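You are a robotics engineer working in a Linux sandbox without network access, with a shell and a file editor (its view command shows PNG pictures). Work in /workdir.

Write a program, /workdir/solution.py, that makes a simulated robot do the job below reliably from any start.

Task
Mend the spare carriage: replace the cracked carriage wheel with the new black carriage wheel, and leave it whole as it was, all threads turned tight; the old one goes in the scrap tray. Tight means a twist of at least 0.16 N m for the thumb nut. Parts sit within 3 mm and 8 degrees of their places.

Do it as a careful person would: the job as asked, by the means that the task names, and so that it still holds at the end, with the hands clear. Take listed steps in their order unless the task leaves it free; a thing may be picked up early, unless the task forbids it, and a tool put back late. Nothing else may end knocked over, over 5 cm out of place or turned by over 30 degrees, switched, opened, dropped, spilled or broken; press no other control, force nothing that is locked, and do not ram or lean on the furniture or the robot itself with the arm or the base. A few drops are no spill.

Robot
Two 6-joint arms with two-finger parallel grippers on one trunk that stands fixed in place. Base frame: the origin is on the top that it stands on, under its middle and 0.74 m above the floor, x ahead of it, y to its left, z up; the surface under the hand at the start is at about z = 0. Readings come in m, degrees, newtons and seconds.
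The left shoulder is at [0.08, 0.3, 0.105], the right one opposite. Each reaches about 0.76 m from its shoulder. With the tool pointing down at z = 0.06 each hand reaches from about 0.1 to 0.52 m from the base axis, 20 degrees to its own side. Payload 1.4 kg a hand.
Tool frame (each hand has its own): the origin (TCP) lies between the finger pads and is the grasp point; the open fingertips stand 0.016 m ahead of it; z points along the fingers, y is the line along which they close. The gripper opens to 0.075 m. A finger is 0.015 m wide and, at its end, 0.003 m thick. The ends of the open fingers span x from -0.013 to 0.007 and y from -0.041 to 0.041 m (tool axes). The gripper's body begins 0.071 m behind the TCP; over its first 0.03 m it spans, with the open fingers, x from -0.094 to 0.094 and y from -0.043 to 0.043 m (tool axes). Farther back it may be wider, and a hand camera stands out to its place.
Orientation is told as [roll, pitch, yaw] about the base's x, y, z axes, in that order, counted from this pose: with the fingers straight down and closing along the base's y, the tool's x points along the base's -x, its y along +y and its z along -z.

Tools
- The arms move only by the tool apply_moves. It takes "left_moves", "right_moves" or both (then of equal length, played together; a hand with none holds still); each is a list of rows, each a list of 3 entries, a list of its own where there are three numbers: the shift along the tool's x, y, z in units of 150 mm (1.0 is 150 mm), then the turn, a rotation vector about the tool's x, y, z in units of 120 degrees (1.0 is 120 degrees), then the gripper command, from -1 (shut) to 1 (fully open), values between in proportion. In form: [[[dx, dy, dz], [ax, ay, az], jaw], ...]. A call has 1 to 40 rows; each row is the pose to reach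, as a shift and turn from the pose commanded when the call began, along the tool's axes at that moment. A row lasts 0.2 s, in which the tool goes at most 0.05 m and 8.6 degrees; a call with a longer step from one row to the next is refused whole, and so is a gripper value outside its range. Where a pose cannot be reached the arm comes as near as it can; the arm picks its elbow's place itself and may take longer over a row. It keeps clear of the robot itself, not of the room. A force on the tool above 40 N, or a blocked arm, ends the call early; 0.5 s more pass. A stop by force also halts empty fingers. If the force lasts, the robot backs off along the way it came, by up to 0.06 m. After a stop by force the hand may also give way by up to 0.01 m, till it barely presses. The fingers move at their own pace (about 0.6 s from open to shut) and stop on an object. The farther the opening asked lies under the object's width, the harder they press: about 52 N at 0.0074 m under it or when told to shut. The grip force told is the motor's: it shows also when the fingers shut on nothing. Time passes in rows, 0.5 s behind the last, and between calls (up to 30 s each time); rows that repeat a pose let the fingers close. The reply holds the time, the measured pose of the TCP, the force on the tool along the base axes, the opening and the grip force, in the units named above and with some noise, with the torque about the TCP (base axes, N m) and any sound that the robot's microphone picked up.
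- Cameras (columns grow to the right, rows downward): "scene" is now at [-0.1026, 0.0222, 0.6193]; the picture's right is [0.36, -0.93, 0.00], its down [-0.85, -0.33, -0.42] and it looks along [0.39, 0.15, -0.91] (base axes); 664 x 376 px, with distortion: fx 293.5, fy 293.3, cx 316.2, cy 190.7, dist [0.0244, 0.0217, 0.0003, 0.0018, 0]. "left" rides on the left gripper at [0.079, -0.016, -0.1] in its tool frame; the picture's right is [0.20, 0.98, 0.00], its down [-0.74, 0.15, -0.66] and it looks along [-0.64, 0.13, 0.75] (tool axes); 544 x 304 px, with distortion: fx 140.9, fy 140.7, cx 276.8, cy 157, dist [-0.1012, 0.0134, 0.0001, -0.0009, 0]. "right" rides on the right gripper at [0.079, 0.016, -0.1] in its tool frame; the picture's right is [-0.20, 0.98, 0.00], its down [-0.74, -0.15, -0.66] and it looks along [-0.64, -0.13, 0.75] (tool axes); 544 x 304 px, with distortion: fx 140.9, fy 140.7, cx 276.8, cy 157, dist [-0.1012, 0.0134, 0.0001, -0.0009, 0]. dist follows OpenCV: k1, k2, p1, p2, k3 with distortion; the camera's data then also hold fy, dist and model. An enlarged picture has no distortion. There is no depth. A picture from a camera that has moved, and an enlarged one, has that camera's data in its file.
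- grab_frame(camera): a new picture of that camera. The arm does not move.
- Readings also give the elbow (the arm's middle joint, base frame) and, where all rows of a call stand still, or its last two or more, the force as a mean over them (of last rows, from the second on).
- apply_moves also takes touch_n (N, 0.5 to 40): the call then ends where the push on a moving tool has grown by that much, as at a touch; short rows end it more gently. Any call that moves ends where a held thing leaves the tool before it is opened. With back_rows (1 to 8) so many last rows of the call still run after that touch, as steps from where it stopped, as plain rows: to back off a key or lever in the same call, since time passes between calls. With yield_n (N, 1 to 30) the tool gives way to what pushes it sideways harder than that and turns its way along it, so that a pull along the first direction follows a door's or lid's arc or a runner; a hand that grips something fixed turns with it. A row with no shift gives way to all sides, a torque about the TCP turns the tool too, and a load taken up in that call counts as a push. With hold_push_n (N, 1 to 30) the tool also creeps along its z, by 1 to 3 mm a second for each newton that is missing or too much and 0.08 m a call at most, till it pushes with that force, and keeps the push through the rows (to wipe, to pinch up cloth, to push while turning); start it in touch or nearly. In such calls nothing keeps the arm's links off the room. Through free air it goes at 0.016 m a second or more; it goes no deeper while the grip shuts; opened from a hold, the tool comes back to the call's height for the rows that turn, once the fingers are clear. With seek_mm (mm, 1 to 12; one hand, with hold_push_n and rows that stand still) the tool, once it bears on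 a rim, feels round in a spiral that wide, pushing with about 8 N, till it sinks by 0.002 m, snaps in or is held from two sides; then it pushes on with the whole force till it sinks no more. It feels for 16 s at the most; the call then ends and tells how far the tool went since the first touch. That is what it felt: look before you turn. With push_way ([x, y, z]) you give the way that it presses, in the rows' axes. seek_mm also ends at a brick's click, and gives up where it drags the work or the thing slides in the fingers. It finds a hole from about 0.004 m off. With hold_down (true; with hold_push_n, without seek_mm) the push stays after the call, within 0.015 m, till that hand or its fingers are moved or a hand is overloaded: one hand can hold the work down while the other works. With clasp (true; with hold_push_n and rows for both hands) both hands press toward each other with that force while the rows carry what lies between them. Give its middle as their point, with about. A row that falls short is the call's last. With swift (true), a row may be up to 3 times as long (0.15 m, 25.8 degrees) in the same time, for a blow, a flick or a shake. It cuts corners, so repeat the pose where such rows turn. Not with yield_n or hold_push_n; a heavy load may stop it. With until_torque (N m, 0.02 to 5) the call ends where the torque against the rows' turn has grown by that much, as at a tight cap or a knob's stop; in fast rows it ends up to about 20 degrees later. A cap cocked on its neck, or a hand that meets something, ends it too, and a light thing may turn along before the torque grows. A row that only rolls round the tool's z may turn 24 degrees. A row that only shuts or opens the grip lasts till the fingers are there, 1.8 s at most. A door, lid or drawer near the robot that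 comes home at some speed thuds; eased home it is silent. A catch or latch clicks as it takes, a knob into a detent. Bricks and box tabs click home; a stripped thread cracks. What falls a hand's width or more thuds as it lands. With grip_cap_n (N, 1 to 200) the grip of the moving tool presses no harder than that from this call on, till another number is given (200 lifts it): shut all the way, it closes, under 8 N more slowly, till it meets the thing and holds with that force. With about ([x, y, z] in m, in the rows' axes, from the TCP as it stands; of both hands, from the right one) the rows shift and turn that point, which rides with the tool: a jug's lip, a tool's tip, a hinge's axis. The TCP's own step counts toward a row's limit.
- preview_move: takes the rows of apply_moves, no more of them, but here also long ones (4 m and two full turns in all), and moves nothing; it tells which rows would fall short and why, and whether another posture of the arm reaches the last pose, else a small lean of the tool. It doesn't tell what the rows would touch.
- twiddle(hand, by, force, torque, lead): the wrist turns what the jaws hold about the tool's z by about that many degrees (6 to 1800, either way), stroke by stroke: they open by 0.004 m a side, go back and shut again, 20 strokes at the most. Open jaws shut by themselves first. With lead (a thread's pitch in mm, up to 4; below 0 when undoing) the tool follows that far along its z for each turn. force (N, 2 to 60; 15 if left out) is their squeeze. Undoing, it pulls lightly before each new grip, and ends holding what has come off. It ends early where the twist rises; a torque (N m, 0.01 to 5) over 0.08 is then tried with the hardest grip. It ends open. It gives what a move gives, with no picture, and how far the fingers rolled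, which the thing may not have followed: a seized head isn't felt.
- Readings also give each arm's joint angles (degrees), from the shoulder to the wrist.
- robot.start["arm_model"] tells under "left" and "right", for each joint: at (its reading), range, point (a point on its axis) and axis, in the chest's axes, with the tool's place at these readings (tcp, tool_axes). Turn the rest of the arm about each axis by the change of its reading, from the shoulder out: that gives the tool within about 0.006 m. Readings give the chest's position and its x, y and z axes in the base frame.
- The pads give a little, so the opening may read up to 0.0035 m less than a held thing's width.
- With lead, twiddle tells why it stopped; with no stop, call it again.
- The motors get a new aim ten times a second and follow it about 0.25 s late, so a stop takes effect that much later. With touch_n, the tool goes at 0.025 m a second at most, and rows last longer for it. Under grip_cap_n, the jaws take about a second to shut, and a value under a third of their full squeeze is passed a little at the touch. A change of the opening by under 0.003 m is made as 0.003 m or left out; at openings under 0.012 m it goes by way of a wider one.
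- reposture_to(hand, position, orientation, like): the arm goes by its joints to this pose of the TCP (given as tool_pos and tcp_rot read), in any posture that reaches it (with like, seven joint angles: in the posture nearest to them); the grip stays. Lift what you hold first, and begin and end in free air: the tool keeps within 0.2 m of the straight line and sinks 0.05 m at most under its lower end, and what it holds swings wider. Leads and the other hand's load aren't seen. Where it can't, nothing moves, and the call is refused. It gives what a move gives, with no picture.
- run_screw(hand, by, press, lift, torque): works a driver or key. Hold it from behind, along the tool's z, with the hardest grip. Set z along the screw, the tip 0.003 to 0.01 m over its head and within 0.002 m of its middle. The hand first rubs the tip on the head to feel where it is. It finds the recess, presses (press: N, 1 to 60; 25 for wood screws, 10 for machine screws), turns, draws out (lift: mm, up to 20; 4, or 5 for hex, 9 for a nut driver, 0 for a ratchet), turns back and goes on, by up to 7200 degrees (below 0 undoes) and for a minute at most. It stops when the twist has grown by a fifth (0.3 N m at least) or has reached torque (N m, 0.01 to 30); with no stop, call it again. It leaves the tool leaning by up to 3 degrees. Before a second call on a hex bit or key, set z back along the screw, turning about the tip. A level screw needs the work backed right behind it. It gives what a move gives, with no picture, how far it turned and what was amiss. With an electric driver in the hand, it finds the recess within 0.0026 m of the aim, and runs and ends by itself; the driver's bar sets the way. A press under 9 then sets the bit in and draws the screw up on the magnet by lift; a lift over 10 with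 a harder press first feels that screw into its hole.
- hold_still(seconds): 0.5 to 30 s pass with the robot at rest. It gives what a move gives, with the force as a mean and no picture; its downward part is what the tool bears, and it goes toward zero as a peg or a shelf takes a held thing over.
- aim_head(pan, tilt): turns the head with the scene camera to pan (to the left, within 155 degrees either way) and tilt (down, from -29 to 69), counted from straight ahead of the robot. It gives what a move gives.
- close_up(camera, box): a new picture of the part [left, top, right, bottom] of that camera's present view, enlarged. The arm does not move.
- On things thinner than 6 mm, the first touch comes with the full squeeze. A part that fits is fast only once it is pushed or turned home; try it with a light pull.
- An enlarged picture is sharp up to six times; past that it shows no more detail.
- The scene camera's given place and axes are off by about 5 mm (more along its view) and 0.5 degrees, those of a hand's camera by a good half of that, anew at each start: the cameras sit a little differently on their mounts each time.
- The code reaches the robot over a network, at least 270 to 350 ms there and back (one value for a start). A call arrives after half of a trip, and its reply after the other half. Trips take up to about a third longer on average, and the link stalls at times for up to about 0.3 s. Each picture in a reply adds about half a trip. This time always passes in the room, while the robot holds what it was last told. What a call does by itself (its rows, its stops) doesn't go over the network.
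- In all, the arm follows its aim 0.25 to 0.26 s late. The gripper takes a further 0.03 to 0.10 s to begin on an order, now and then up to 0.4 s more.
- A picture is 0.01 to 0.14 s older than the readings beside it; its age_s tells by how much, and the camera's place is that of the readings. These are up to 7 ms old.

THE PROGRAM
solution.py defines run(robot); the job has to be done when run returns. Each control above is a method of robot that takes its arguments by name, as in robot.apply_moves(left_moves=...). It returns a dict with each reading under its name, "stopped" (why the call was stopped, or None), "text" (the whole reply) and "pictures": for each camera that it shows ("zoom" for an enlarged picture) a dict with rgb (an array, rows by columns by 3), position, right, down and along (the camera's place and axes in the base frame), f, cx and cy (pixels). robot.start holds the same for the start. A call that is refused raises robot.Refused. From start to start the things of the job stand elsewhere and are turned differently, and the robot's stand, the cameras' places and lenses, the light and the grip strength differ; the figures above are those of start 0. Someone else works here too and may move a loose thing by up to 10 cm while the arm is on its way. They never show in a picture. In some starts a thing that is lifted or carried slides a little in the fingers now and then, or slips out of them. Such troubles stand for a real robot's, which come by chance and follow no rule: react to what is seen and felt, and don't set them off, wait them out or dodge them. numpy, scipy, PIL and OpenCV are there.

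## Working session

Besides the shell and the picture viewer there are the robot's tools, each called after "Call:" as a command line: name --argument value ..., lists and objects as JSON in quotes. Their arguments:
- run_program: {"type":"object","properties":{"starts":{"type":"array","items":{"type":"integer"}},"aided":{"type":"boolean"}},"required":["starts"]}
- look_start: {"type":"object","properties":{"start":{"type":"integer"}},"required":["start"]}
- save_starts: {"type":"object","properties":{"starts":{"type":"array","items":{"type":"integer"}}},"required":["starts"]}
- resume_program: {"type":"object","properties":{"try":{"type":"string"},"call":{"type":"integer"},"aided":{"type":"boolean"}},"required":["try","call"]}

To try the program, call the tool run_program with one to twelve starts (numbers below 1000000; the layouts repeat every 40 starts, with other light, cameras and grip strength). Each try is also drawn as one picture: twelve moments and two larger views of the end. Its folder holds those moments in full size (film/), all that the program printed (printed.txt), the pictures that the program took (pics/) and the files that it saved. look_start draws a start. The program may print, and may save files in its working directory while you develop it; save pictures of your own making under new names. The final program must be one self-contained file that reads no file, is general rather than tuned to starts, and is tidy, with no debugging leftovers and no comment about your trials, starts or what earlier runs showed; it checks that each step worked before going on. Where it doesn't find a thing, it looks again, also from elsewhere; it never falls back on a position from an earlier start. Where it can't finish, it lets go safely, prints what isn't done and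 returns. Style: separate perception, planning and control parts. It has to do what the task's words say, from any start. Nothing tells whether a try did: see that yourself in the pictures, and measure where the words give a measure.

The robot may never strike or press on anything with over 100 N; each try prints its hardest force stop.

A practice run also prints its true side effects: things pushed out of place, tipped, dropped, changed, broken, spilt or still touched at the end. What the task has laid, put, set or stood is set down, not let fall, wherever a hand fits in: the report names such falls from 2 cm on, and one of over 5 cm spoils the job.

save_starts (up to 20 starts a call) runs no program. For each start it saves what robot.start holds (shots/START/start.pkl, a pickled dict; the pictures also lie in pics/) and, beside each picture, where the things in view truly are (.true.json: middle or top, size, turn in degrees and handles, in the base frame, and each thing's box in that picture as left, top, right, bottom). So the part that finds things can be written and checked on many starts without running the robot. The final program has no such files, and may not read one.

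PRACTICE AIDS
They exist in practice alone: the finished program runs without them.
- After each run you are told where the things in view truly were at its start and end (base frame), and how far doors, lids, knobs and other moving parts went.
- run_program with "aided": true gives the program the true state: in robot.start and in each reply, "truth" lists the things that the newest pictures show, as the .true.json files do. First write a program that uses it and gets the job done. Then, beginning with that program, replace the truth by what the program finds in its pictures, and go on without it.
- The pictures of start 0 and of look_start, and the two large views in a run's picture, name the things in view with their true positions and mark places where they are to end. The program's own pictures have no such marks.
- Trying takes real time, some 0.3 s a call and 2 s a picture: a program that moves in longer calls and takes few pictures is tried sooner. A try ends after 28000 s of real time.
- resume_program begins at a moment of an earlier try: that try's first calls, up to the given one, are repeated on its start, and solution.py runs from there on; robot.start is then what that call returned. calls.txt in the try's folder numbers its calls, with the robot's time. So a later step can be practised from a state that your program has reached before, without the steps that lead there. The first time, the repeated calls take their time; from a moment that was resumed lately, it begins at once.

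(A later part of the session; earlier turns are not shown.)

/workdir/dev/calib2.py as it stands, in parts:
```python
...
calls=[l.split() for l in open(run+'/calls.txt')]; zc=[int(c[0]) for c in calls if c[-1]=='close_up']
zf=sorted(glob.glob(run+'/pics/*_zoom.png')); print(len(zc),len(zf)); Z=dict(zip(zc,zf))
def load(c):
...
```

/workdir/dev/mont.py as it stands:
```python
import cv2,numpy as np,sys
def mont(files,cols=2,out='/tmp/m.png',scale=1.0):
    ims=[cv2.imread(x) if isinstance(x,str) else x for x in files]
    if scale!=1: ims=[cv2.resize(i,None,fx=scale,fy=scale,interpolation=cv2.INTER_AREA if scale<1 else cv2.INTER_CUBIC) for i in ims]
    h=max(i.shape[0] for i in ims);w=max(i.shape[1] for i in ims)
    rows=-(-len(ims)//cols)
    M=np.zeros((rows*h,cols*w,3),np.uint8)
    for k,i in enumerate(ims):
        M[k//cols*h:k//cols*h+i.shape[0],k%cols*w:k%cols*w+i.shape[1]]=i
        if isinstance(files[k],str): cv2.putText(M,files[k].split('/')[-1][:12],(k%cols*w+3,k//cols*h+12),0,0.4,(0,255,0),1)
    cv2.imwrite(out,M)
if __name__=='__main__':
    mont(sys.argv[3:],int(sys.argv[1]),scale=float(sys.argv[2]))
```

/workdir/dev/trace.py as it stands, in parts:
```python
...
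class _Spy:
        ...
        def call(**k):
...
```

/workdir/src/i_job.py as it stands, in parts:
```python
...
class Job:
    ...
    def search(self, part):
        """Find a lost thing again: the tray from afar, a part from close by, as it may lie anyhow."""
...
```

Call:
run_program --starts '[1,11,12,14]' --aided true

```text
start 1: the program ran to its end; ended at 944 s after 425 calls; force stops 9, the hardest at 42 N; side effects: cart plate was pushed out of place; cart plate is still touched; cart high0 is still touched; picture: runs/017_start1/film.png
truly, at the start (base frame, m): black carriage wheel middle [0.351, -0.29, 0.006], turned 120.0 degrees; black carriage wheel middle [0.346, -0.068, 0.026], turned -90.0 degrees; black carriage wheel middle [0.346, -0.172, 0.026], turned -90.0 degrees; top plate middle [0.308, -0.12, 0.058], turned -90.0 degrees; thumb nut middle [0.27, -0.12, 0.06], turned -90.0 degrees; thumb nut middle [0.346, -0.068, 0.06], turned -90.0 degrees; thumb nut middle [0.346, -0.172, 0.06], turned -90.0 degrees; cracked carriage wheel middle [0.27, -0.12, 0.026], turned -90.0 degrees; scrap tray top [0.355, 0.201, 0.004], turned -104.0 degrees; scrap tray middle [0.355, 0.201, 0.015], turned -104.0 degrees; carriage plate middle [0.31, -0.12, 0.032], turned -90.0 degrees; work gloves middle [0.604, 0.378, 0.013], turned -80.0 degrees; leaflet middle [0.567, -0.039, 0.133], turned -96.0 degrees; duct tape middle [0.62, -0.64, 0.024], turned -70.0 degrees
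truly, at the end (base frame, m): wheel spacer middle [0.294, -0.489, 0.045], turned -150.0 degrees; black carriage wheel middle [0.353, -0.293, 0.006], turned 123.0 degrees; wheel spacer middle [0.377, -0.525, 0.059], turned -147.0 degrees; black carriage wheel middle [0.379, -0.526, 0.048], turned -147.0 degrees; wheel spacer middle [0.289, -0.58, 0.053], turned -147.0 degrees; black carriage wheel middle [0.291, -0.581, 0.041], turned -147.0 degrees; top plate middle [0.174, 0.024, 0.014], turned -18.0 degrees; thumb nut middle [0.159, -0.097, 0.007], turned -111.0 degrees; thumb nut middle [0.397, -0.38, 0.007], turned -12.0 degrees; cracked carriage wheel middle [0.295, -0.49, 0.033], turned -155.0 degrees; scrap tray top [0.355, 0.201, 0.004], turned -104.0 degrees; carriage plate middle [0.316, -0.523, 0.045], turned -148.0 degrees; duct tape middle [0.62, -0.64, 0.024], turned -70.0 degrees; scrap tray middle [0.355, 0.201, 0.015], turned -104.0 degrees
Trouble: the held thing left the tool (injected)
Trouble: the held thing left the tool (injected)
Trouble: the held thing left the tool (injected)
Trouble: the held thing left the tool (injected)
Trouble: stopped in row 23 (right hand): the force on the tool passed its limit at 40 N (the readings are from after the stop); the commanded pose is now the measured one
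Trouble: stopped in row 27 (right hand): the force on the tool passed its limit at 42 N (the readings are from after the stop); the commanded pose is now the measured one
Trouble: stopped in row 28 (right hand): the force on the tool passed its limit at 42 N (the readings are from after the stop); the commanded pose is now the measured one
Trouble: stopped in row 27 (right hand): the force on the tool passed its limit at 42 N (the readings are from after the stop); the commanded pose is now the measured one
Trouble: stopped in row 28 (right hand): the force on the tool passed its limit at 42 N (the readings are from after the stop); the commanded pose is now the measured one
Trouble: stopped in row 28 (right hand): the force on the tool passed its limit at 42 N (the readings are from after the stop); the commanded pose is now the measured one
Trouble: stopped in row 27 (right hand): the force on the tool passed its limit at 41 N (the readings are from after the stop); the commanded pose is now the measured one
Trouble: stopped in row 28 (right hand): the force on the tool passed its limit at 41 N (the readings are from after the stop); the commanded pose is now the measured one
Trouble: stopped in row 30 (right hand): the force on the tool passed its limit at 42 N (the readings are from after the stop); the commanded pose is now the measured one
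Trouble: the held thing left the tool (injected)
Trouble: something is in the way of the spacer
Trouble: something is in the way of the spacer
Trouble: something is in the way of the spacer
Trouble: something is in the way of the spacer
Not done: remove the spacer; scrap the cracked wheel; install the new wheel; install the spacer; install the top plate; install the thumb nut; install the thumb nut; install the thumb nut; take the hands clear

start 11: the program ran to its end; ended at 754 s after 406 calls; force stops 0; side effects: none; picture: runs/017_start11/film.png
truly, at the start (base frame, m): black carriage wheel middle [0.326, -0.009, 0.006], turned 169.0 degrees; wheel spacer middle [0.479, 0.132, 0.014], turned -135.0 degrees; black carriage wheel middle [0.479, 0.132, 0.026], turned -135.0 degrees; wheel spacer middle [0.406, 0.058, 0.014], turned -135.0 degrees; wheel spacer middle [0.406, 0.058, 0.038], turned -135.0 degrees; black carriage wheel middle [0.406, 0.058, 0.026], turned -135.0 degrees; top plate middle [0.416, 0.122, 0.058], turned -135.0 degrees; thumb nut middle [0.389, 0.148, 0.06], turned -135.0 degrees; thumb nut middle [0.479, 0.132, 0.06], turned -135.0 degrees; thumb nut middle [0.406, 0.058, 0.06], turned -135.0 degrees; cracked carriage wheel middle [0.389, 0.148, 0.026], turned -135.0 degrees; scrap tray top [0.621, 0.228, 0.004], turned -147.0 degrees; carriage plate middle [0.417, 0.12, 0.032], turned -135.0 degrees; duct tape middle [0.269, -0.467, 0.024], turned -115.0 degrees; scrap tray middle [0.621, 0.228, 0.015], turned -147.0 degrees; leaflet middle [0.637, -0.086, 0.133], turned -130.0 degrees
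truly, at the end (base frame, m): wheel spacer middle [0.388, 0.148, 0.014], turned -135.0 degrees; wheel spacer middle [0.184, -0.007, 0.006], turned -178.0 degrees; black carriage wheel middle [0.326, -0.009, 0.006], turned 169.0 degrees; wheel spacer middle [0.478, 0.132, 0.038], turned -135.0 degrees; black carriage wheel middle [0.478, 0.132, 0.026], turned -135.0 degrees; wheel spacer middle [0.404, 0.058, 0.014], turned -135.0 degrees; wheel spacer middle [0.404, 0.058, 0.038], turned -135.0 degrees; black carriage wheel middle [0.404, 0.058, 0.026], turned -135.0 degrees; top plate middle [0.299, 0.313, 0.014], turned -88.0 degrees; thumb nut middle [0.26, 0.19, 0.007], turned -92.0 degrees; thumb nut middle [0.243, 0.053, 0.007], turned 13.0 degrees; thumb nut middle [0.182, 0.113, 0.007], turned -24.0 degrees; cracked carriage wheel middle [0.455, 0.155, 0.027], turned -139.0 degrees; scrap tray top [0.621, 0.228, 0.004], turned -147.0 degrees; duct tape middle [0.269, -0.467, 0.024], turned -115.0 degrees; carriage plate middle [0.416, 0.12, 0.032], turned -135.0 degrees
Trouble: the held thing left the tool (injected)
Trouble: the held thing left the tool (injected)
Trouble: the held thing left the tool (injected)
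Trouble: the held thing left the tool (injected)
Trouble: the cracked wheel is not where it was
Trouble: the cracked wheel is not where it was
Trouble: the cracked wheel is not where it was
Trouble: the cracked wheel is not where it was
Not done: scrap the cracked wheel; install the new wheel; install the spacer; install the top plate; install the thumb nut; install the thumb nut; install the thumb nut

start 12: the program ran to its end; ended at 1164 s after 635 calls; force stops 0; side effects: none; picture: runs/017_start12/film.png
truly, at the start (base frame, m): black carriage wheel middle [0.448, 0.313, 0.006], turned 150.0 degrees; black carriage wheel middle [0.409, 0.202, 0.026], turned -135.0 degrees; wheel spacer middle [0.335, 0.129, 0.014], turned -135.0 degrees; black carriage wheel middle [0.335, 0.129, 0.026], turned -135.0 degrees; top plate middle [0.345, 0.192, 0.058], turned -135.0 degrees; thumb nut middle [0.318, 0.219, 0.06], turned -135.0 degrees; thumb nut middle [0.409, 0.202, 0.06], turned -135.0 degrees; thumb nut middle [0.335, 0.129, 0.06], turned -135.0 degrees; cracked carriage wheel middle [0.318, 0.219, 0.026], turned -135.0 degrees; scrap tray top [0.586, 0.39, 0.004], turned -121.0 degrees; carriage plate middle [0.346, 0.191, 0.032], turned -135.0 degrees; scrap tray middle [0.586, 0.39, 0.015], turned -121.0 degrees; leaflet middle [0.491, 0.019, 0.133], turned -142.0 degrees; duct tape middle [0.198, -0.396, 0.024], turned -115.0 degrees
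truly, at the end (base frame, m): black carriage wheel middle [0.317, 0.219, 0.026], turned 131.0 degrees; black carriage wheel middle [0.407, 0.202, 0.026], turned -134.0 degrees; black carriage wheel middle [0.334, 0.129, 0.026], turned -135.0 degrees; top plate middle [0.344, 0.192, 0.058], turned -135.0 degrees; thumb nut middle [0.159, 0.18, 0.007], turned 148.0 degrees; thumb nut middle [0.345, 0.385, 0.007], turned -51.0 degrees; thumb nut middle [0.251, 0.424, 0.007], turned 125.0 degrees; cracked carriage wheel middle [0.59, 0.389, 0.01], turned -104.0 degrees; scrap tray top [0.586, 0.39, 0.004], turned -121.0 degrees; carriage plate middle [0.345, 0.191, 0.032], turned -135.0 degrees; duct tape middle [0.198, -0.396, 0.024], turned -115.0 degrees; leaflet middle [0.491, 0.019, 0.133], turned -142.0 degrees; scrap tray middle [0.586, 0.39, 0.015], turned -121.0 degrees
Trouble: the held thing left the tool (injected)
Trouble: the held thing left the tool (injected)
Trouble: the held thing left the tool (injected)
Trouble: the held thing left the tool (injected)
Trouble: the held thing left the tool (injected)
Trouble: the held thing left the tool (injected)
Trouble: the held thing left the tool (injected)
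Trouble: the held thing left the tool (injected)
Trouble: the held thing left the tool (injected)
Trouble: the thumb nut does not come between the fingers
Trouble: the thumb nut does not come between the fingers
Trouble: the thumb nut does not come between the fingers
Trouble: the thumb nut does not come between the fingers
Not done: install the thumb nut; install the thumb nut; install the thumb nut

start 14: the program ran to its end; ended at 378 s after 173 calls; force stops 0; side effects: none; picture: runs/017_start14/film.png
truly, at the start (base frame, m): wheel spacer middle [0.389, 0.219, 0.014], turned -135.0 degrees; black carriage wheel middle [0.284, 0.334, 0.006], turned -57.0 degrees; wheel spacer middle [0.479, 0.202, 0.014], turned -135.0 degrees; black carriage wheel middle [0.479, 0.202, 0.026], turned -135.0 degrees; wheel spacer middle [0.406, 0.129, 0.014], turned -135.0 degrees; wheel spacer middle [0.406, 0.129, 0.038], turned -135.0 degrees; black carriage wheel middle [0.406, 0.129, 0.026], turned -135.0 degrees; top plate middle [0.416, 0.192, 0.058], turned -135.0 degrees; thumb nut middle [0.389, 0.219, 0.06], turned -135.0 degrees; thumb nut middle [0.479, 0.202, 0.06], turned -135.0 degrees; thumb nut middle [0.406, 0.129, 0.06], turned -135.0 degrees; cracked carriage wheel middle [0.389, 0.219, 0.026], turned -135.0 degrees; scrap tray top [0.683, 0.405, 0.004], turned -154.0 degrees; carriage plate middle [0.417, 0.191, 0.032], turned -135.0 degrees; duct tape middle [0.269, -0.396, 0.024], turned -115.0 degrees; leaflet middle [0.544, 0.005, 0.133], turned -138.0 degrees
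truly, at the end (base frame, m): wheel spacer middle [0.389, 0.22, 0.014], turned -135.0 degrees; wheel spacer middle [0.389, 0.22, 0.038], turned -135.0 degrees; black carriage wheel middle [0.284, 0.334, 0.006], turned -57.0 degrees; wheel spacer middle [0.479, 0.203, 0.038], turned -135.0 degrees; black carriage wheel middle [0.479, 0.203, 0.026], turned -135.0 degrees; black carriage wheel middle [0.406, 0.13, 0.026], turned -135.0 degrees; top plate middle [0.416, 0.193, 0.058], turned -135.0 degrees; thumb nut middle [0.388, 0.382, 0.007], turned -109.0 degrees; thumb nut middle [0.423, 0.214, 0.022], turned -155.0 degrees; thumb nut middle [0.406, 0.13, 0.06], turned -135.0 degrees; cracked carriage wheel middle [0.389, 0.22, 0.026], turned -135.0 degrees; scrap tray top [0.683, 0.405, 0.004], turned -154.0 degrees; duct tape middle [0.269, -0.396, 0.024], turned -115.0 degrees; carriage plate middle [0.417, 0.192, 0.032], turned -135.0 degrees; leaflet middle [0.534, 0.012, 0.133], turned -141.0 degrees
Trouble: the held thing left the tool (injected)
Trouble: no arm can bring the thumb nut to the table
Trouble: no arm can bring the thumb nut to the table
Trouble: no arm can bring the thumb nut to the table
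Trouble: no arm can bring the thumb nut to the table
Not done: remove the thumb nut; remove the thumb nut; remove the top plate; remove the spacer; scrap the cracked wheel; install the new wheel; install the spacer; install the top plate; install the thumb nut; install the thumb nut; install the thumb nut
```

```bash
cd /workdir; grep -n "INJECT\|TROUBLE\|> remove\|> scrap\|> install\|seek\|on post\|looked\|> take" runs/017_start1/log.txt | sed 's/  */ /g' | cut -c1-230
```

```text
14: 23 32.2 > remove thumb nut(carriage 0.0)
75: 75 160.9 !! INJECT drop of thumb nut at [150.1 -90.7 13.4 h67 t0.0]
76: 77 164.1 !! TROUBLE the held thing left the tool (injected)
80: 80 168.9 > remove thumb nut(hand 7.5)
90: 90 182.9 > remove thumb nut(carriage 0.0)
148: 139 309.2 !! INJECT drop of thumb nut at [278.7 -214.3 71.8 h88 t1.3]
149: 141 312.1 !! TROUBLE the held thing left the tool (injected)
152: 143 314.6 > remove thumb nut(lost 7.5)
161: 152 319.9 seek thumb nut [ 286. -238.8 67.6] 0.06 -> (array([ 282.2, -216. , 14.4]), [0.03, -0.05, 1.0]) TRUTH [('thumb nut', array([159., -97., 7.]), 0), ('thumb nut', array([ 284., -213., 17.]), 0), ('thumb nut', array([ 34
162: 152 319.9 looked thumb nut(astray 7.5) [282.0 -215.6 7.4 h-58 t3.4]
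164: 152 319.9 > take right thumb nut(astray 7.5) T(cost 0.8 lean 0 end [290.0 -370.0 0.0 h-17 t0.0])
182: 170 360.6 > remove thumb nut(carriage 0.0)
239: 217 478.1 !! INJECT drop of thumb nut at [305.5 -194.0 84.5 h112 t1.0]
240: 219 481.0 !! TROUBLE the held thing left the tool (injected)
243: 221 483.5 > remove thumb nut(lost 7.5)
250: 226 488.5 on post? False
256: 232 488.5 seek thumb nut [ 274.3 -208.6 84.1] 0.06 -> (array([ 305.7, -202.6, 26. ]), [-0.0, -0.01, 1.0]) TRUTH [('thumb nut', array([159., -97., 7.]), 0), ('thumb nut', array([ 297., -362., 7.]), 0), ('thumb nut', array([ 31
257: 232 488.5 looked thumb nut(astray 7.5) [305.7 -202.5 19.0 h-25 t0.5]
259: 232 488.5 > take right thumb nut(astray 7.5) T(cost 0.8 lean 0 end [390.0 -390.0 0.0 h-15 t0.0])
289: 258 549.5 > remove top plate(carriage 0.0)
291: 258 549.5 > take right top plate(carriage 0.0) T(cost 1.2 lean 10 end [170.0 30.0 0.0 h72 t0.0])
316: 284 599.0 > remove spacer(carriage 0.0)
318: 284 599.0 > take right spacer(carriage 0.0) T(cost 0.9 lean 0 end [270.0 -290.0 0.0 h3 t0.0])
331: 296 619.2 !! INJECT drop of spacer at [266.1 -123.6 46.8 h40 t0.2]
332: 298 622.1 !! TROUBLE the held thing left the tool (injected)
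336: 301 626.8 > remove spacer(hand 0.0)
344: 308 645.9 !! TROUBLE stopped in row 23 (right hand): the force on the tool passed its limit at 40 N (the readings are from after the stop); the commanded pose is now the measured one
347: 309 647.0 > remove spacer(hand 0.0)
354: 316 664.3 !! TROUBLE stopped in row 27 (right hand): the force on the tool passed its limit at 42 N (the readings are from after the stop); the commanded pose is now the measured one
357: 317 665.4 > remove spacer(hand 0.0)
364: 324 683.0 !! TROUBLE stopped in row 28 (right hand): the force on the tool passed its limit at 42 N (the readings are from after the stop); the commanded pose is now the measured one
367: 325 684.1 > remove spacer(hand 0.0)
374: 332 701.7 !! TROUBLE stopped in row 27 (right hand): the force on the tool passed its limit at 42 N (the readings are from after the stop); the commanded pose is now the measured one
377: 333 702.7 > remove spacer(hand 0.0)
384: 340 720.2 !! TROUBLE stopped in row 28 (right hand): the force on the tool passed its limit at 42 N (the readings are from after the stop); the commanded pose is now the measured one
387: 341 721.2 > remove spacer(hand 0.0)
394: 348 739.0 !! TROUBLE stopped in row 28 (right hand): the force on the tool passed its limit at 42 N (the readings are from after the stop); the commanded pose is now the measured one
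397: 349 740.0 > remove spacer(hand 0.0)
404: 356 758.2 !! TROUBLE stopped in row 27 (right hand): the force on the tool passed its limit at 41 N (the readings are from after the stop); the commanded pose is now the measured one
407: 357 759.2 > remove spacer(hand 0.0)
414: 365 783.2 !! TROUBLE stopped in row 28 (right hand): the force on the tool passed its limit at 41 N (the readings are from after the stop); the commanded pose is now the measured one
417: 366 784.3 > remove spacer(hand 0.0)
424: 375 814.4 !! TROUBLE stopped in row 30 (right hand): the force on the tool passed its limit at 42 N (the readings are from after the stop); the commanded pose is now the measured one
430: 381 823.0 !! INJECT drop of spacer at [254.3 -302.6 45.0 h2 t4.9]
431: 383 825.9 !! TROUBLE the held thing left the tool (injected)
440: 394 854.7 !! TROUBLE something is in the way of the spacer
449: 404 885.1 !! TROUBLE something is in the way of the spacer
458: 414 912.2 !! TROUBLE something is in the way of the spacer
468: 425 943.5 !! TROUBLE something is in the way of the spacer
```

View /workdir/runs/017_start1/film.png

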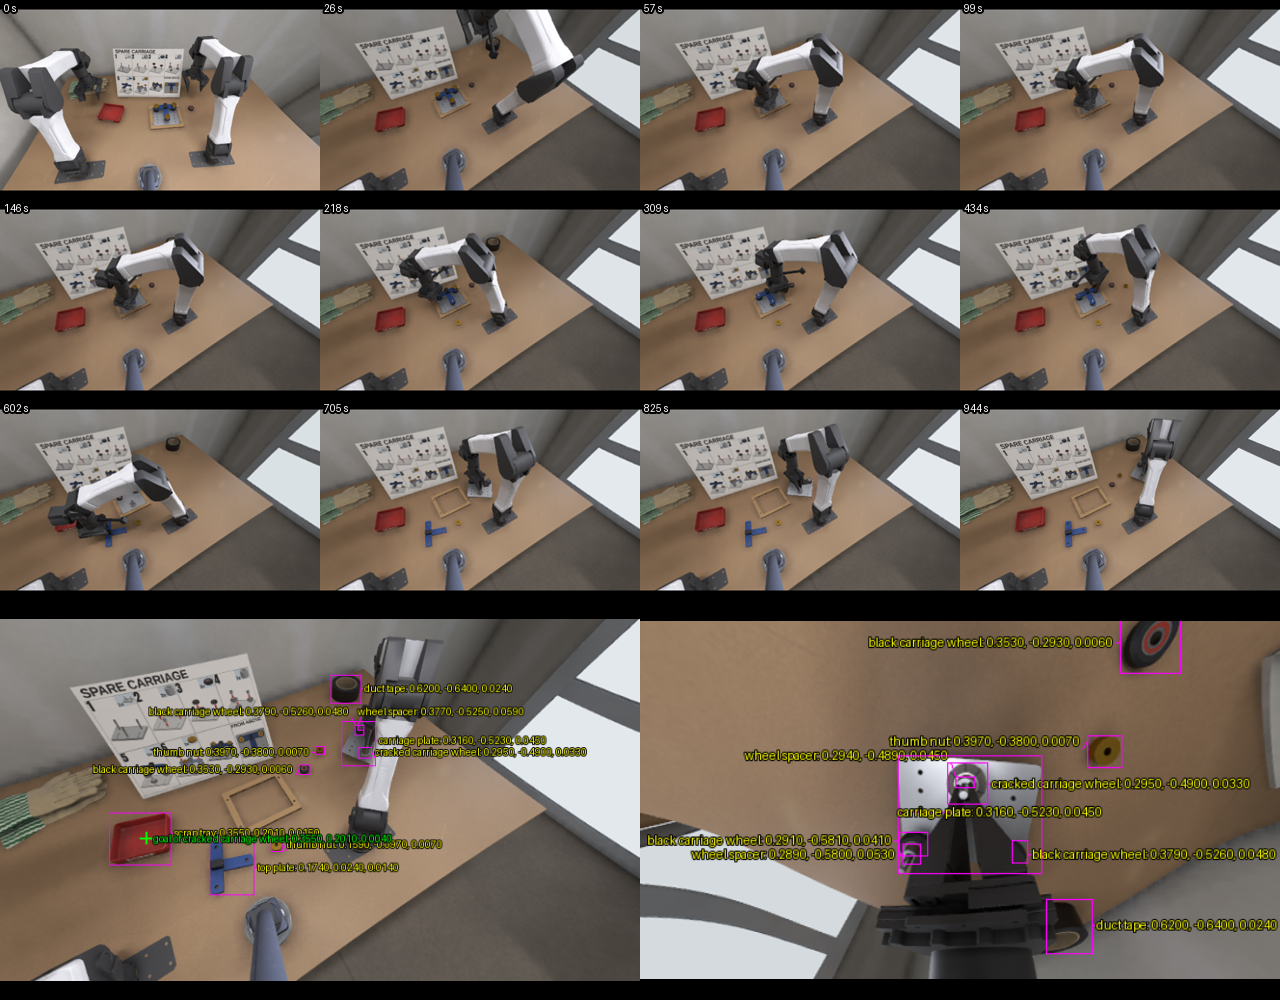

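```bash
cd /workdir && f(){ grep "INJECT\|TROUBLE\|seek\|on post\|looked\|> take.*astray\|follow" $1/log.txt | sed 's/  */ /g; s/TRUTH.*//; s/array//' | cut -c1-170; }; f runs/017_start11; echo; f runs/017_start12; echo; f runs/017_start14
```

```text
 69 150.0 !! INJECT drop of thumb nut at [265.5 190.4 45.1 h-28 t0.8]
 71 152.7 !! TROUBLE the held thing left the tool (injected)
 82 159.4 seek thumb nut [268.7 188.8 44. ] 0.06 -> (([266.5, 191.8, 10.1]), [-0.02, -0.01, 1.0]) 
 82 159.4 looked thumb nut(table 7.5) [266.6 191.9 0.0 h2 t0.0]
 146 304.8 !! INJECT drop of thumb nut at [483.4 130.0 88.7 h37 t0.6]
 148 307.6 !! TROUBLE the held thing left the tool (injected)
 155 314.5 on post? True
 155 314.5 looked thumb nut(carriage 7.5) [449.0 98.9 89.5 h23 t1.1]
 229 477.3 !! INJECT drop of thumb nut at [409.8 54.6 73.6 h39 t0.7]
 231 480.2 !! TROUBLE the held thing left the tool (injected)
 238 489.8 on post? True
 238 489.8 looked thumb nut(carriage 7.5) [408.8 54.5 83.2 h39 t0.7]
 328 650.5 !! INJECT drop of cracked wheel at [466.2 147.3 90.9 h-20 t0.3]
 330 653.5 !! TROUBLE the held thing left the tool (injected)
 337 660.0 on post? False
 343 660.0 seek cracked wheel [507.4 156.7 92.6] 0.06 -> (([483. , 182.4, 81. ]), [0.57, 0.38, 0.73]) 
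 343 660.0 looked cracked wheel(astray 0.0) [479.6 180.1 76.6 h31 t43.3]
 343 660.0 > take left cracked wheel(astray 0.0) T(cost 10.4 lean 50 end [129.7 51.0 0.3 h-74 t10.0])
 345 671.3 follow False [483. 182.4 81. ] [0.57, 0.38, 0.73]
 345 671.3 !! TROUBLE the cracked wheel is not where it was
 348 674.7 on post? False
 354 674.7 seek cracked wheel [479.6 180.1 76.6] 0.06 -> (([541.4, 227.9, 53.3]), [-0.55, 0.82, 0.16]) 
 354 674.7 looked cracked wheel(astray 0.0) [544.7 222.9 52.3 h145 t80.9]
 354 674.7 > take left cracked wheel(astray 0.0) T(cost 3.6 lean -20 end [130.0 50.0 0.0 h-74 t0.0])
 356 688.1 follow False [541.4 227.9 53.3] [-0.55, 0.82, 0.16]
 356 688.1 !! TROUBLE the cracked wheel is not where it was
 363 691.7 seek cracked wheel [544.7 222.9 52.3] 0.06 -> None 
 363 691.7 looked cracked wheel(lost 0.0) [544.7 222.9 52.3 h145 t80.9]
 392 720.9 seek cracked wheel [544.7 222.9 52.3] 0.1 -> (([522.3, 197.9, 48.1]), [0.63, 0.42, 0.65]) 
 392 720.9 looked cracked wheel(astray 0.0) [518.5 195.3 44.2 h32 t49.4]
 392 720.9 > take left cracked wheel(astray 0.0) T(cost 11.9 lean 60 end [129.4 52.0 3.5 h-74 t20.0])
 394 731.6 follow True [529.6 199.3 54.1] [0.64, 0.42, 0.65]
 396 733.6 follow False [529.6 199.3 54.1] [0.64, 0.42, 0.65]
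 396 733.6 !! TROUBLE the cracked wheel is not where it was
 403 736.6 seek cracked wheel [525.8 196.8 50.2] 0.06 -> (([551.5, 225.8, 53.2]), [-0.5, 0.84, 0.19]) 
 403 736.6 looked cracked wheel(astray 0.0) [554.5 220.7 52.1 h111 t78.8]
 403 736.6 > take left cracked wheel(astray 0.0) T(cost 2.7 lean -20 end [130.0 50.0 0.0 h-74 t0.0])
 405 748.2 follow False [551.5 225.8 53.2] [-0.5, 0.84, 0.19]
 405 748.2 !! TROUBLE the cracked wheel is not where it was

 71 156.9 !! INJECT drop of thumb nut at [312.0 220.5 86.7 h71 t1.3]
 73 159.8 !! TROUBLE the held thing left the tool (injected)
 80 168.1 on post? False
 86 168.1 seek thumb nut [311.8 240.1 90.7] 0.06 -> None 
 86 168.1 looked thumb nut(lost 7.5) [311.8 240.1 90.7 h61 t0.5]
 97 189.4 seek thumb nut [159. 183.5 0. ] 0.03 -> (([157.2, 182.3, 10.5]), [-0.01, -0.01, 1.0]) 
 97 189.4 looked thumb nut(table 7.5) [157.3 182.4 0.0 h-1 t0.0]
 142 311.9 !! INJECT drop of thumb nut at [407.0 204.6 80.3 h74 t0.7]
 144 314.6 !! TROUBLE the held thing left the tool (injected)
 151 324.9 on post? False
 157 324.9 seek thumb nut [407.9 204.2 85.6] 0.06 -> (([381.2, 186.4, 64. ]), [0.51, 0.53, 0.68]) 
 157 324.9 looked thumb nut(astray 7.5) [377.6 182.8 59.2 h51 t47.1]
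 157 324.9 > take left thumb nut(astray 7.5) T(cost 3.6 lean 30 end [350.0 390.0 0.0 h17 t0.0])
 159 339.9 follow True [380.6 188.7 63.8] [0.52, 0.53, 0.67]
 161 342.0 follow True [379.6 189.2 63.6] [0.52, 0.53, 0.67]
 219 489.6 !! INJECT drop of thumb nut at [315.8 138.5 88.0 h57 t0.7]
 221 493.0 !! TROUBLE the held thing left the tool (injected)
 228 501.1 on post? False
 234 501.1 seek thumb nut [280.9 161.7 93.4] 0.06 -> (([307. , 150.6, 12.1]), [-0.03, 0.1, 0.99]) 
 234 501.1 looked thumb nut(astray 7.5) [307.2 149.9 5.2 h11 t5.8]
 234 501.1 > take left thumb nut(astray 7.5) T(cost 4.1 lean 20 end [250.0 430.0 0.0 h34 t0.0])
 236 516.3 follow True [305.4 149.1 16.1] [-0.0, 0.01, 1.0]
 238 518.2 follow True [306.6 148. 16.2] [-0.01, 0.01, 1.0]
 268 580.1 !! INJECT drop of top plate at [182.7 177.5 121.7 h-58 t0.5]
 270 583.0 !! TROUBLE the held thing left the tool (injected)
 281 591.4 seek top plate [153.8 154.9 122.4] 0.06 -> (([191.9, 172.8, 27.3]), [-0.01, -0.17, 0.99]) 
 281 591.4 looked top plate(astray 0.0) [192.0 175.2 13.5 h-58 t9.7]
 281 591.4 > take left top plate(astray 0.0) T(cost 0.9 lean 5 end [170.0 10.0 0.0 h-69 t0.0])
 283 599.6 follow True [191.5 171.2 27.8] [-0.0, -0.17, 0.99]
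 285 601.7 follow True [191.7 172.9 27.7] [0.0, -0.17, 0.99]
 287 606.6 follow True [191.6 172. 27.7] [-0.0, -0.17, 0.99]
 315 663.0 !! INJECT drop of spacer at [289.0 329.2 61.4 h7 t0.3]
 317 665.9 !! TROUBLE the held thing left the tool (injected)
 328 674.1 seek spacer [290.3 329.5 44.9] 0.06 -> (([290.8, 329.4, 9.4]), [-0.09, 0.08, 0.99]) 
 328 674.1 looked spacer(table 0.0) [291.3 328.9 0.0 h-3 t0.0]
 339 700.2 !! INJECT drop of cracked wheel at [317.3 219.4 57.9 h-17 t0.1]
 341 703.3 !! TROUBLE the held thing left the tool (injected)
 348 710.9 on post? True
 348 710.9 looked cracked wheel(carriage 0.0) [317.4 218.1 65.5 h-17 t0.2]
 382 778.6 !! INJECT drop of new wheel at [438.9 303.0 90.1 h-0 t0.5]
 384 781.9 !! TROUBLE the held thing left the tool (injected)
 391 791.1 on post? False
 397 791.1 seek new wheel [411.7 271.1 95.8] 0.06 -> (([439.6, 300.6, 9.7]), [-0.0, 0.01, 1.0]) 
 397 791.1 looked new wheel(table 0.0) [439.7 300.6 0.0 h9 t0.0]
 441 881.0 !! INJECT drop of spacer at [289.3 332.0 39.1 h7 t0.2]
 443 883.7 !! TROUBLE the held thing left the tool (injected)
 454 891.7 seek spacer [288.6 332.3 39.8] 0.06 -> (([287.3, 333.4, 9.1]), [-0.07, 0.08, 0.99]) 
 454 891.7 looked spacer(table 0.0) [287.8 333.0 0.0 h-0 t0.0]
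 495 973.9 !! INJECT drop of top plate at [169.2 10.3 35.6 h-69 t0.7]
 497 976.4 !! TROUBLE the held thing left the tool (injected)
 508 986.1 seek top plate [169.8 9.4 40.3] 0.06 -> (([166.5, 20.2, 14.1]), [0.0, 0.01, 1.0]) 
 508 986.1 looked top plate(table 0.0) [166.5 20.0 0.0 h-69 t0.0]
 554 1058.8 !! TROUBLE the thumb nut does not come between the fingers
 563 1065.2 seek thumb nut [158.5 179.2 0. ] 0.06 -> (([157. , 180. , 9.9]), [0.01, -0.02, 1.0]) 
 563 1065.2 looked thumb nut(table 7.5) [156.9 180.1 0.0 h-3 t0.0]
 580 1091.9 !! TROUBLE the thumb nut does not come between the fingers
 589 1098.3 seek thumb nut [158.1 179.6 0. ] 0.06 -> (([159. , 179.2, 9.8]), [0.0, 0.02, 1.0]) 
 589 1098.3 looked thumb nut(table 7.5) [159.0 179.1 0.0 h16 t0.0]
 606 1125.0 !! TROUBLE the thumb nut does not come between the fingers
 615 1130.3 seek thumb nut [157.9 178.9 0. ] 0.06 -> (([157.6, 179.2, 9.9]), [0.01, 0.01, 1.0]) 
 615 1130.3 looked thumb nut(table 7.5) [157.5 179.1 0.0 h1 t0.0]
 632 1155.8 !! TROUBLE the thumb nut does not come between the fingers

 130 305.8 !! INJECT drop of thumb nut at [465.4 205.8 81.9 h56 t1.7]
 132 308.7 !! TROUBLE the held thing left the tool (injected)
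 139 316.7 on post? False
 145 316.7 seek thumb nut [433.8 207.5 92. ] 0.06 -> None 
 145 316.7 looked thumb nut(lost 7.5) [433.8 207.5 92.0 h42 t1.0]
 157 342.3 on post? False
 163 342.3 seek thumb nut [433.8 207.5 92. ] 0.1 -> None 
 163 342.3 looked thumb nut(lost 7.5) [433.8 207.5 92.0 h42 t1.0]
 166 356.2 on post? False
 172 356.2 seek thumb nut [423.3 192.8 0. ] 0.1 -> (([480.9, 183.6, 67.1]), [-0.41, 0.48, -0.78]) 
 172 356.2 looked thumb nut(astray 7.5) [483.7 180.2 72.6 h-56 t39.1]
 172 356.2 !! TROUBLE no arm can bring the thumb nut to the table
 172 356.2 !! TROUBLE no arm can bring the thumb nut to the table
 172 356.2 !! TROUBLE no arm can bring the thumb nut to the table
 172 356.2 !! TROUBLE no arm can bring the thumb nut to the table
```

```bash
cd /workdir && awk '$1>=536 && $1<=556' runs/017_start12/log.txt | sed 's/  */ /g' | cut -c1-190; ls runs/017_start11/*X.jpg runs/017_start14/*X.jpg | wc -l; grep "X " runs/017_start11/log.txt runs/017_start14/log.txt runs/017_start12/log.txt runs/017_start1/log.txt| awk '{printf "%s:%s ", $2, $8} END {print ""}' | fold -w 220
```

```text
 536 1038.1 fit carriage 0.98 181 d [1.1 0.2 0.8] [-0.1 0. -0. ] sd [0.1 0.1 0.3] [0.2 0.4 0.1]
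 537 1038.1 fit topplate 0.98 115 d [ 0.4 -0.4 -0.4] [0.1 0.4 0. ] sd [0.2 0.1 0.5] [0.3 0.7 0.2]
 537 1038.1 lift -0.446 believed 0.0
 537 1038.1 > install thumb nut(table 7.5)
 537 1038.1 > rest right
 537 1038.1 > take left thumb nut(table 7.5) T(cost 0.0 lean 0 end [318.7 218.7 53.0 h-17 t0.0])
 537 1038.1 > close_in left thumb nut(table 7.5) [0.0 0.0 20.0 h180 t0.0] [157.3 182.4 0.0 h-50 t0.0]
 537 1038.1 > travel left [157.3 182.4 60.0 h130 t0.0] 0.047
 539 1043.3 fit thumbnut 1.00 62 d [ 0.4 -3.1 -0.2] [-0.4 -0. 0. ] sd [0.4 0.3 0.7] [1.1 1.1 0. ]
 541 1045.6 fit thumbnut 0.98 61 d [-0.2 0.5 0.4] [-0.7 0. -0. ] sd [0.2 0.2 0.4] [0.8 0.8 0. ]
 542 1047.5 !! TEXT left hand out of reach, approached as far as the arm can: row 2 (row 2: the arm would meet the robot's body; short by 0.004 m and 0.0 degrees)
 542 1047.5 settled [-0.9 -2.1 19.6] [-0.3 -0.2 0.1] sag [ 0. -0.3 -0.1 -0.1 -0.1 -0.1]
 543 1047.5 fit thumbnut 0.94 58 d [ 0.7 -0.7 0.1] [-0.7 -0.2 -0. ] sd [0.2 0.2 0.4] [0.8 0.8 0. ]
 545 1050.2 !! TEXT left hand out of reach, approached as far as the arm can: row 1 (row 1: the arm would meet the robot's body; short by 0.006 m and 0.0 degrees)
 545 1050.2 settled [-1.3 -1.8 19. ] [-0.4 -0.3 0.3] sag [ 0. -0.3 -0.1 -0.1 -0.1 -0.1]
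 546 1050.2 fit thumbnut 0.94 58 d [-0. 0.2 -0.2] [-0.4 -0.2 0. ] sd [0.2 0.2 0.4] [0.8 0.7 0. ]
 548 1053.0 !! TEXT left hand out of reach, approached as far as the arm can: row 1 (row 1: the arm would meet the robot's body; short by 0.003 m and 0.0 degrees)
 548 1053.0 settled [ 0.6 -3.6 18.5] [-0.8 -0.6 0.3] sag [ 0. -0.3 -0.1 -0.1 -0.1 -0.1]
 549 1053.0 fit thumbnut 0.95 59 d [ 0.6 -0. 0.7] [-0.5 -0.1 -0. ] sd [0.2 0.2 0.4] [0.8 0.8 0. ]
 551 1056.0 !! TEXT left hand out of reach, approached as far as the arm can: row 2 (row 2: the arm would meet the robot's body; short by 0.007 m and 0.0 degrees)
 551 1056.0 settled [ 0.9 -3.9 15.4] [-0.8 -0.6 0.1] sag [ 0. -0.3 -0.1 -0.1 -0.1 -0.1]
 552 1056.0 fit thumbnut 0.98 61 d [-0.4 0.1 0. ] [-0.6 -0.1 -0. ] sd [0.2 0.2 0.4] [0.8 0.7 0. ]
 554 1058.8 !! TEXT left hand out of reach, approached as far as the arm can: row 1 (row 1: the arm would meet the robot's body; short by 0.005 m and 0.0 degrees)
 554 1058.8 settled [ 1.2 -3.8 13.9] [-0.8 -0.7 0.1] sag [ 0. -0.3 -0.1 -0.1 -0.1 -0.1]
 554 1058.8 !! TROUBLE the thumb nut does not come between the fingers
 554 1058.8 > recover left
 554 1058.8 > rise left 0.02224 0.005
 556 1061.7 > recover right
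 556 1061.7 > install thumb nut(lost 7.5)
 556 1061.7 > rest right
 556 1061.7 > look_for left thumb nut(lost 7.5) 0.06 [178.3 182.4 130.0 h-171 t0.0]
 556 1061.7 > travel left [178.3 182.4 130.0 h-171 t0.0] 0.075
45
78:q0.87 79:q0.58 80:q0.56 81:q0.40 82:q0.47 339:q0.72 340:q0.50 341:q0.48 342:q0.34 343:q0.45 350:q0.52 351:q0.84 352:q0.62 353:q0.62 354:q0.68 359:q0.30 360:q0.34 361:q0.22 362:q0.36 363:q0.50 388:q0.55 389:q0.36 390:q
0.61 391:q0.61 392:q0.38 399:q0.50 400:q0.70 401:q0.36 402:q0.59 403:q0.36 141:q0.29 142:q0.33 143:q0.45 144:q0.46 145:q0.34 159:q0.26 160:q0.42 161:q0.34 162:q0.26 163:q0.27 168:q0.38 169:q0.71 170:q0.40 171:q0.73 172:q
0.43 82:q0.23 83:q0.29 84:q0.30 85:q0.20 86:q0.28 93:q0.85 94:q0.47 95:q0.53 96:q0.47 97:q0.48 153:q0.64 154:q0.66 155:q0.79 156:q0.50 157:q0.42 230:q0.42 231:q0.65 232:q0.26 233:q0.29 234:q0.61 277:q0.88 278:q0.85 279:q
0.86 280:q0.48 281:q0.49 324:q1.00 325:q0.56 326:q0.72 327:q0.58 328:q0.49 393:q0.97 394:q0.86 395:q0.96 396:q0.93 397:q0.97 450:q1.00 451:q0.11 452:q0.71 453:q0.59 454:q0.61 504:q0.98 505:q0.96 506:q0.95 507:q0.55 508:q
0.40 559:q0.85 560:q0.47 561:q0.58 562:q0.39 563:q0.50 585:q0.97 586:q0.53 587:q0.94 588:q0.65 589:q0.50 611:q0.90 612:q0.48 613:q0.37 614:q0.47 615:q0.35 148:q0.50 149:q0.45 150:q0.81 151:q0.55 152:q0.65 228:q0.76 229:q
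0.45 230:q0.55 231:q0.56 232:q0.61 
```

```bash
cd /workdir && ls runs/017_start11/pics | sed -n '1,3p'; grep -n "" runs/017_start11/calls.txt | sed -n '332,340p' | cut -c1-160; ls runs/017_start11/f03[3-5]*; ls runs/017_start14/f01[3-7]* | tr '\n' ' '
```

```text
000_left.json
000_left.png
000_right.json
332:332 655.8 s apply_moves
333:333 657.2 s apply_moves
334:334 658.3 s reposture_to
335:335 660.0 s apply_moves
336:336 660.3 s close_up
337:337 660.8 s close_up
338:338 661.3 s close_up
339:339 664.4 s close_up
340:340 664.9 s close_up
runs/017_start11/f0337_crackedwheel.jpg
runs/017_start11/f0339_crackedwheelX.jpg
runs/017_start11/f0340_crackedwheelX.jpg
runs/017_start11/f0341_crackedwheelX.jpg
runs/017_start11/f0342_crackedwheelX.jpg
runs/017_start11/f0343_crackedwheelX.jpg
runs/017_start11/f0345_crackedwheel.jpg
runs/017_start11/f0348_crackedwheel.jpg
runs/017_start11/f0350_crackedwheelX.jpg
runs/017_start11/f0351_crackedwheelX.jpg
runs/017_start11/f0352_crackedwheelX.jpg
runs/017_start11/f0353_crackedwheelX.jpg
runs/017_start11/f0354_crackedwheelX.jpg
runs/017_start11/f0356_crackedwheel.jpg
runs/017_start11/f0359_crackedwheelX.jpg
runs/017_start14/f0139_thumbnut.jpg runs/017_start14/f0141_thumbnutX.jpg runs/017_start14/f0142_thumbnutX.jpg runs/017_start14/f0143_thumbnutX.jpg runs/017_start14/f0144_thumbnutX.jpg runs/017_start14/f0145_thumbnutX.jpg runs/017_start14/f0149_scene.jpg runs/017_start14/f0154_scene.jpg runs/017_start14/f0157_thumbnut.jpg runs/017_start14/f0159_thumbnutX.jpg runs/017_start14/f0160_thumbnutX.jpg runs/017_start14/f0161_thumbnutX.jpg runs/017_start14/f0162_thumbnutX.jpg runs/017_start14/f0163_thumbnutX.jpg runs/017_start14/f0166_thumbnut.jpg runs/017_start14/f0168_thumbnutX.jpg runs/017_start14/f0169_thumbnutX.jpg runs/017_start14/f0170_thumbnutX.jpg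 runs/017_start14/f0171_thumbnutX.jpg runs/017_start14/f0172_thumbnutX.jpg 
```

```bash
cd /workdir && a=runs/017_start11; b=runs/017_start14; python3 dev/mont.py 3 1 $a/pics/*338_zoom.png $a/f0339_c* $a/f0351_c* $b/pics/*140_zoom.png $b/pics/*158_zoom.png $b/pics/*167_zoom.png $b/f0171_t* runs/017_start12/f0155_t* runs/017_start12/f0231_t* 2>&1 || ls $a/pics | tail -5
```

```text
[ WARN:0@0.011] global loadsave.cpp:275 findDecoder imread_('runs/017_start11/pics/*338_zoom.png'): can't open/read file: check file path/integrity
[ WARN:0@0.014] global loadsave.cpp:275 findDecoder imread_('runs/017_start14/pics/*140_zoom.png'): can't open/read file: check file path/integrity
[ WARN:0@0.014] global loadsave.cpp:275 findDecoder imread_('runs/017_start14/pics/*158_zoom.png'): can't open/read file: check file path/integrity
Traceback (most recent call last):
  File "/workdir/dev/mont.py", line 13, in <module>
    mont(sys.argv[3:],int(sys.argv[1]),scale=float(sys.argv[2]))
    ~~~~^^^^^^^^^^^^^^^^^^^^^^^^^^^^^^^^^^^^^^^^^^^^^^^^^^^^^^^^
  File "/workdir/dev/mont.py", line 5, in mont
    h=max(i.shape[0] for i in ims);w=max(i.shape[1] for i in ims)
  File "/workdir/dev/mont.py", line 5, in <genexpr>
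    h=max(i.shape[0] for i in ims);w=max(i.shape[1] for i in ims)
          ^^^^^^^
AttributeError: 'NoneType' object has no attribute 'shape'
448_zoom.png
449_zoom.json
449_zoom.png
451_zoom.json
451_zoom.png
```

```bash
cd /workdir && cat > dev/picof.py <<'EOF'
"""picof.py rundir call... : the picture files of close_up calls"""
import sys,glob,re
d=sys.argv[1]; calls=[int(l.split()[0]) for l in open(d+'/calls.txt') if 'close_up' in l]
z=sorted(glob.glob(d+'/pics/*_zoom.png'),key=lambda p:int(re.search(r'(\d+)_zoom',p).group(1)))
assert len(z)==len(calls),(len(z),len(calls))
print(*[z[calls.index(int(c))] for c in sys.argv[2:]])
EOF
a=runs/017_start11; b=runs/017_start14; python3 dev/mont.py 3 1 $(python3 dev/picof.py $a 338) $a/f0339_c* $a/f0351_c* $(python3 dev/picof.py $b 140 158 167) $b/f0171_t* runs/017_start12/f0155_t* runs/017_start12/f0231_t*
```

```text
(no output)
```

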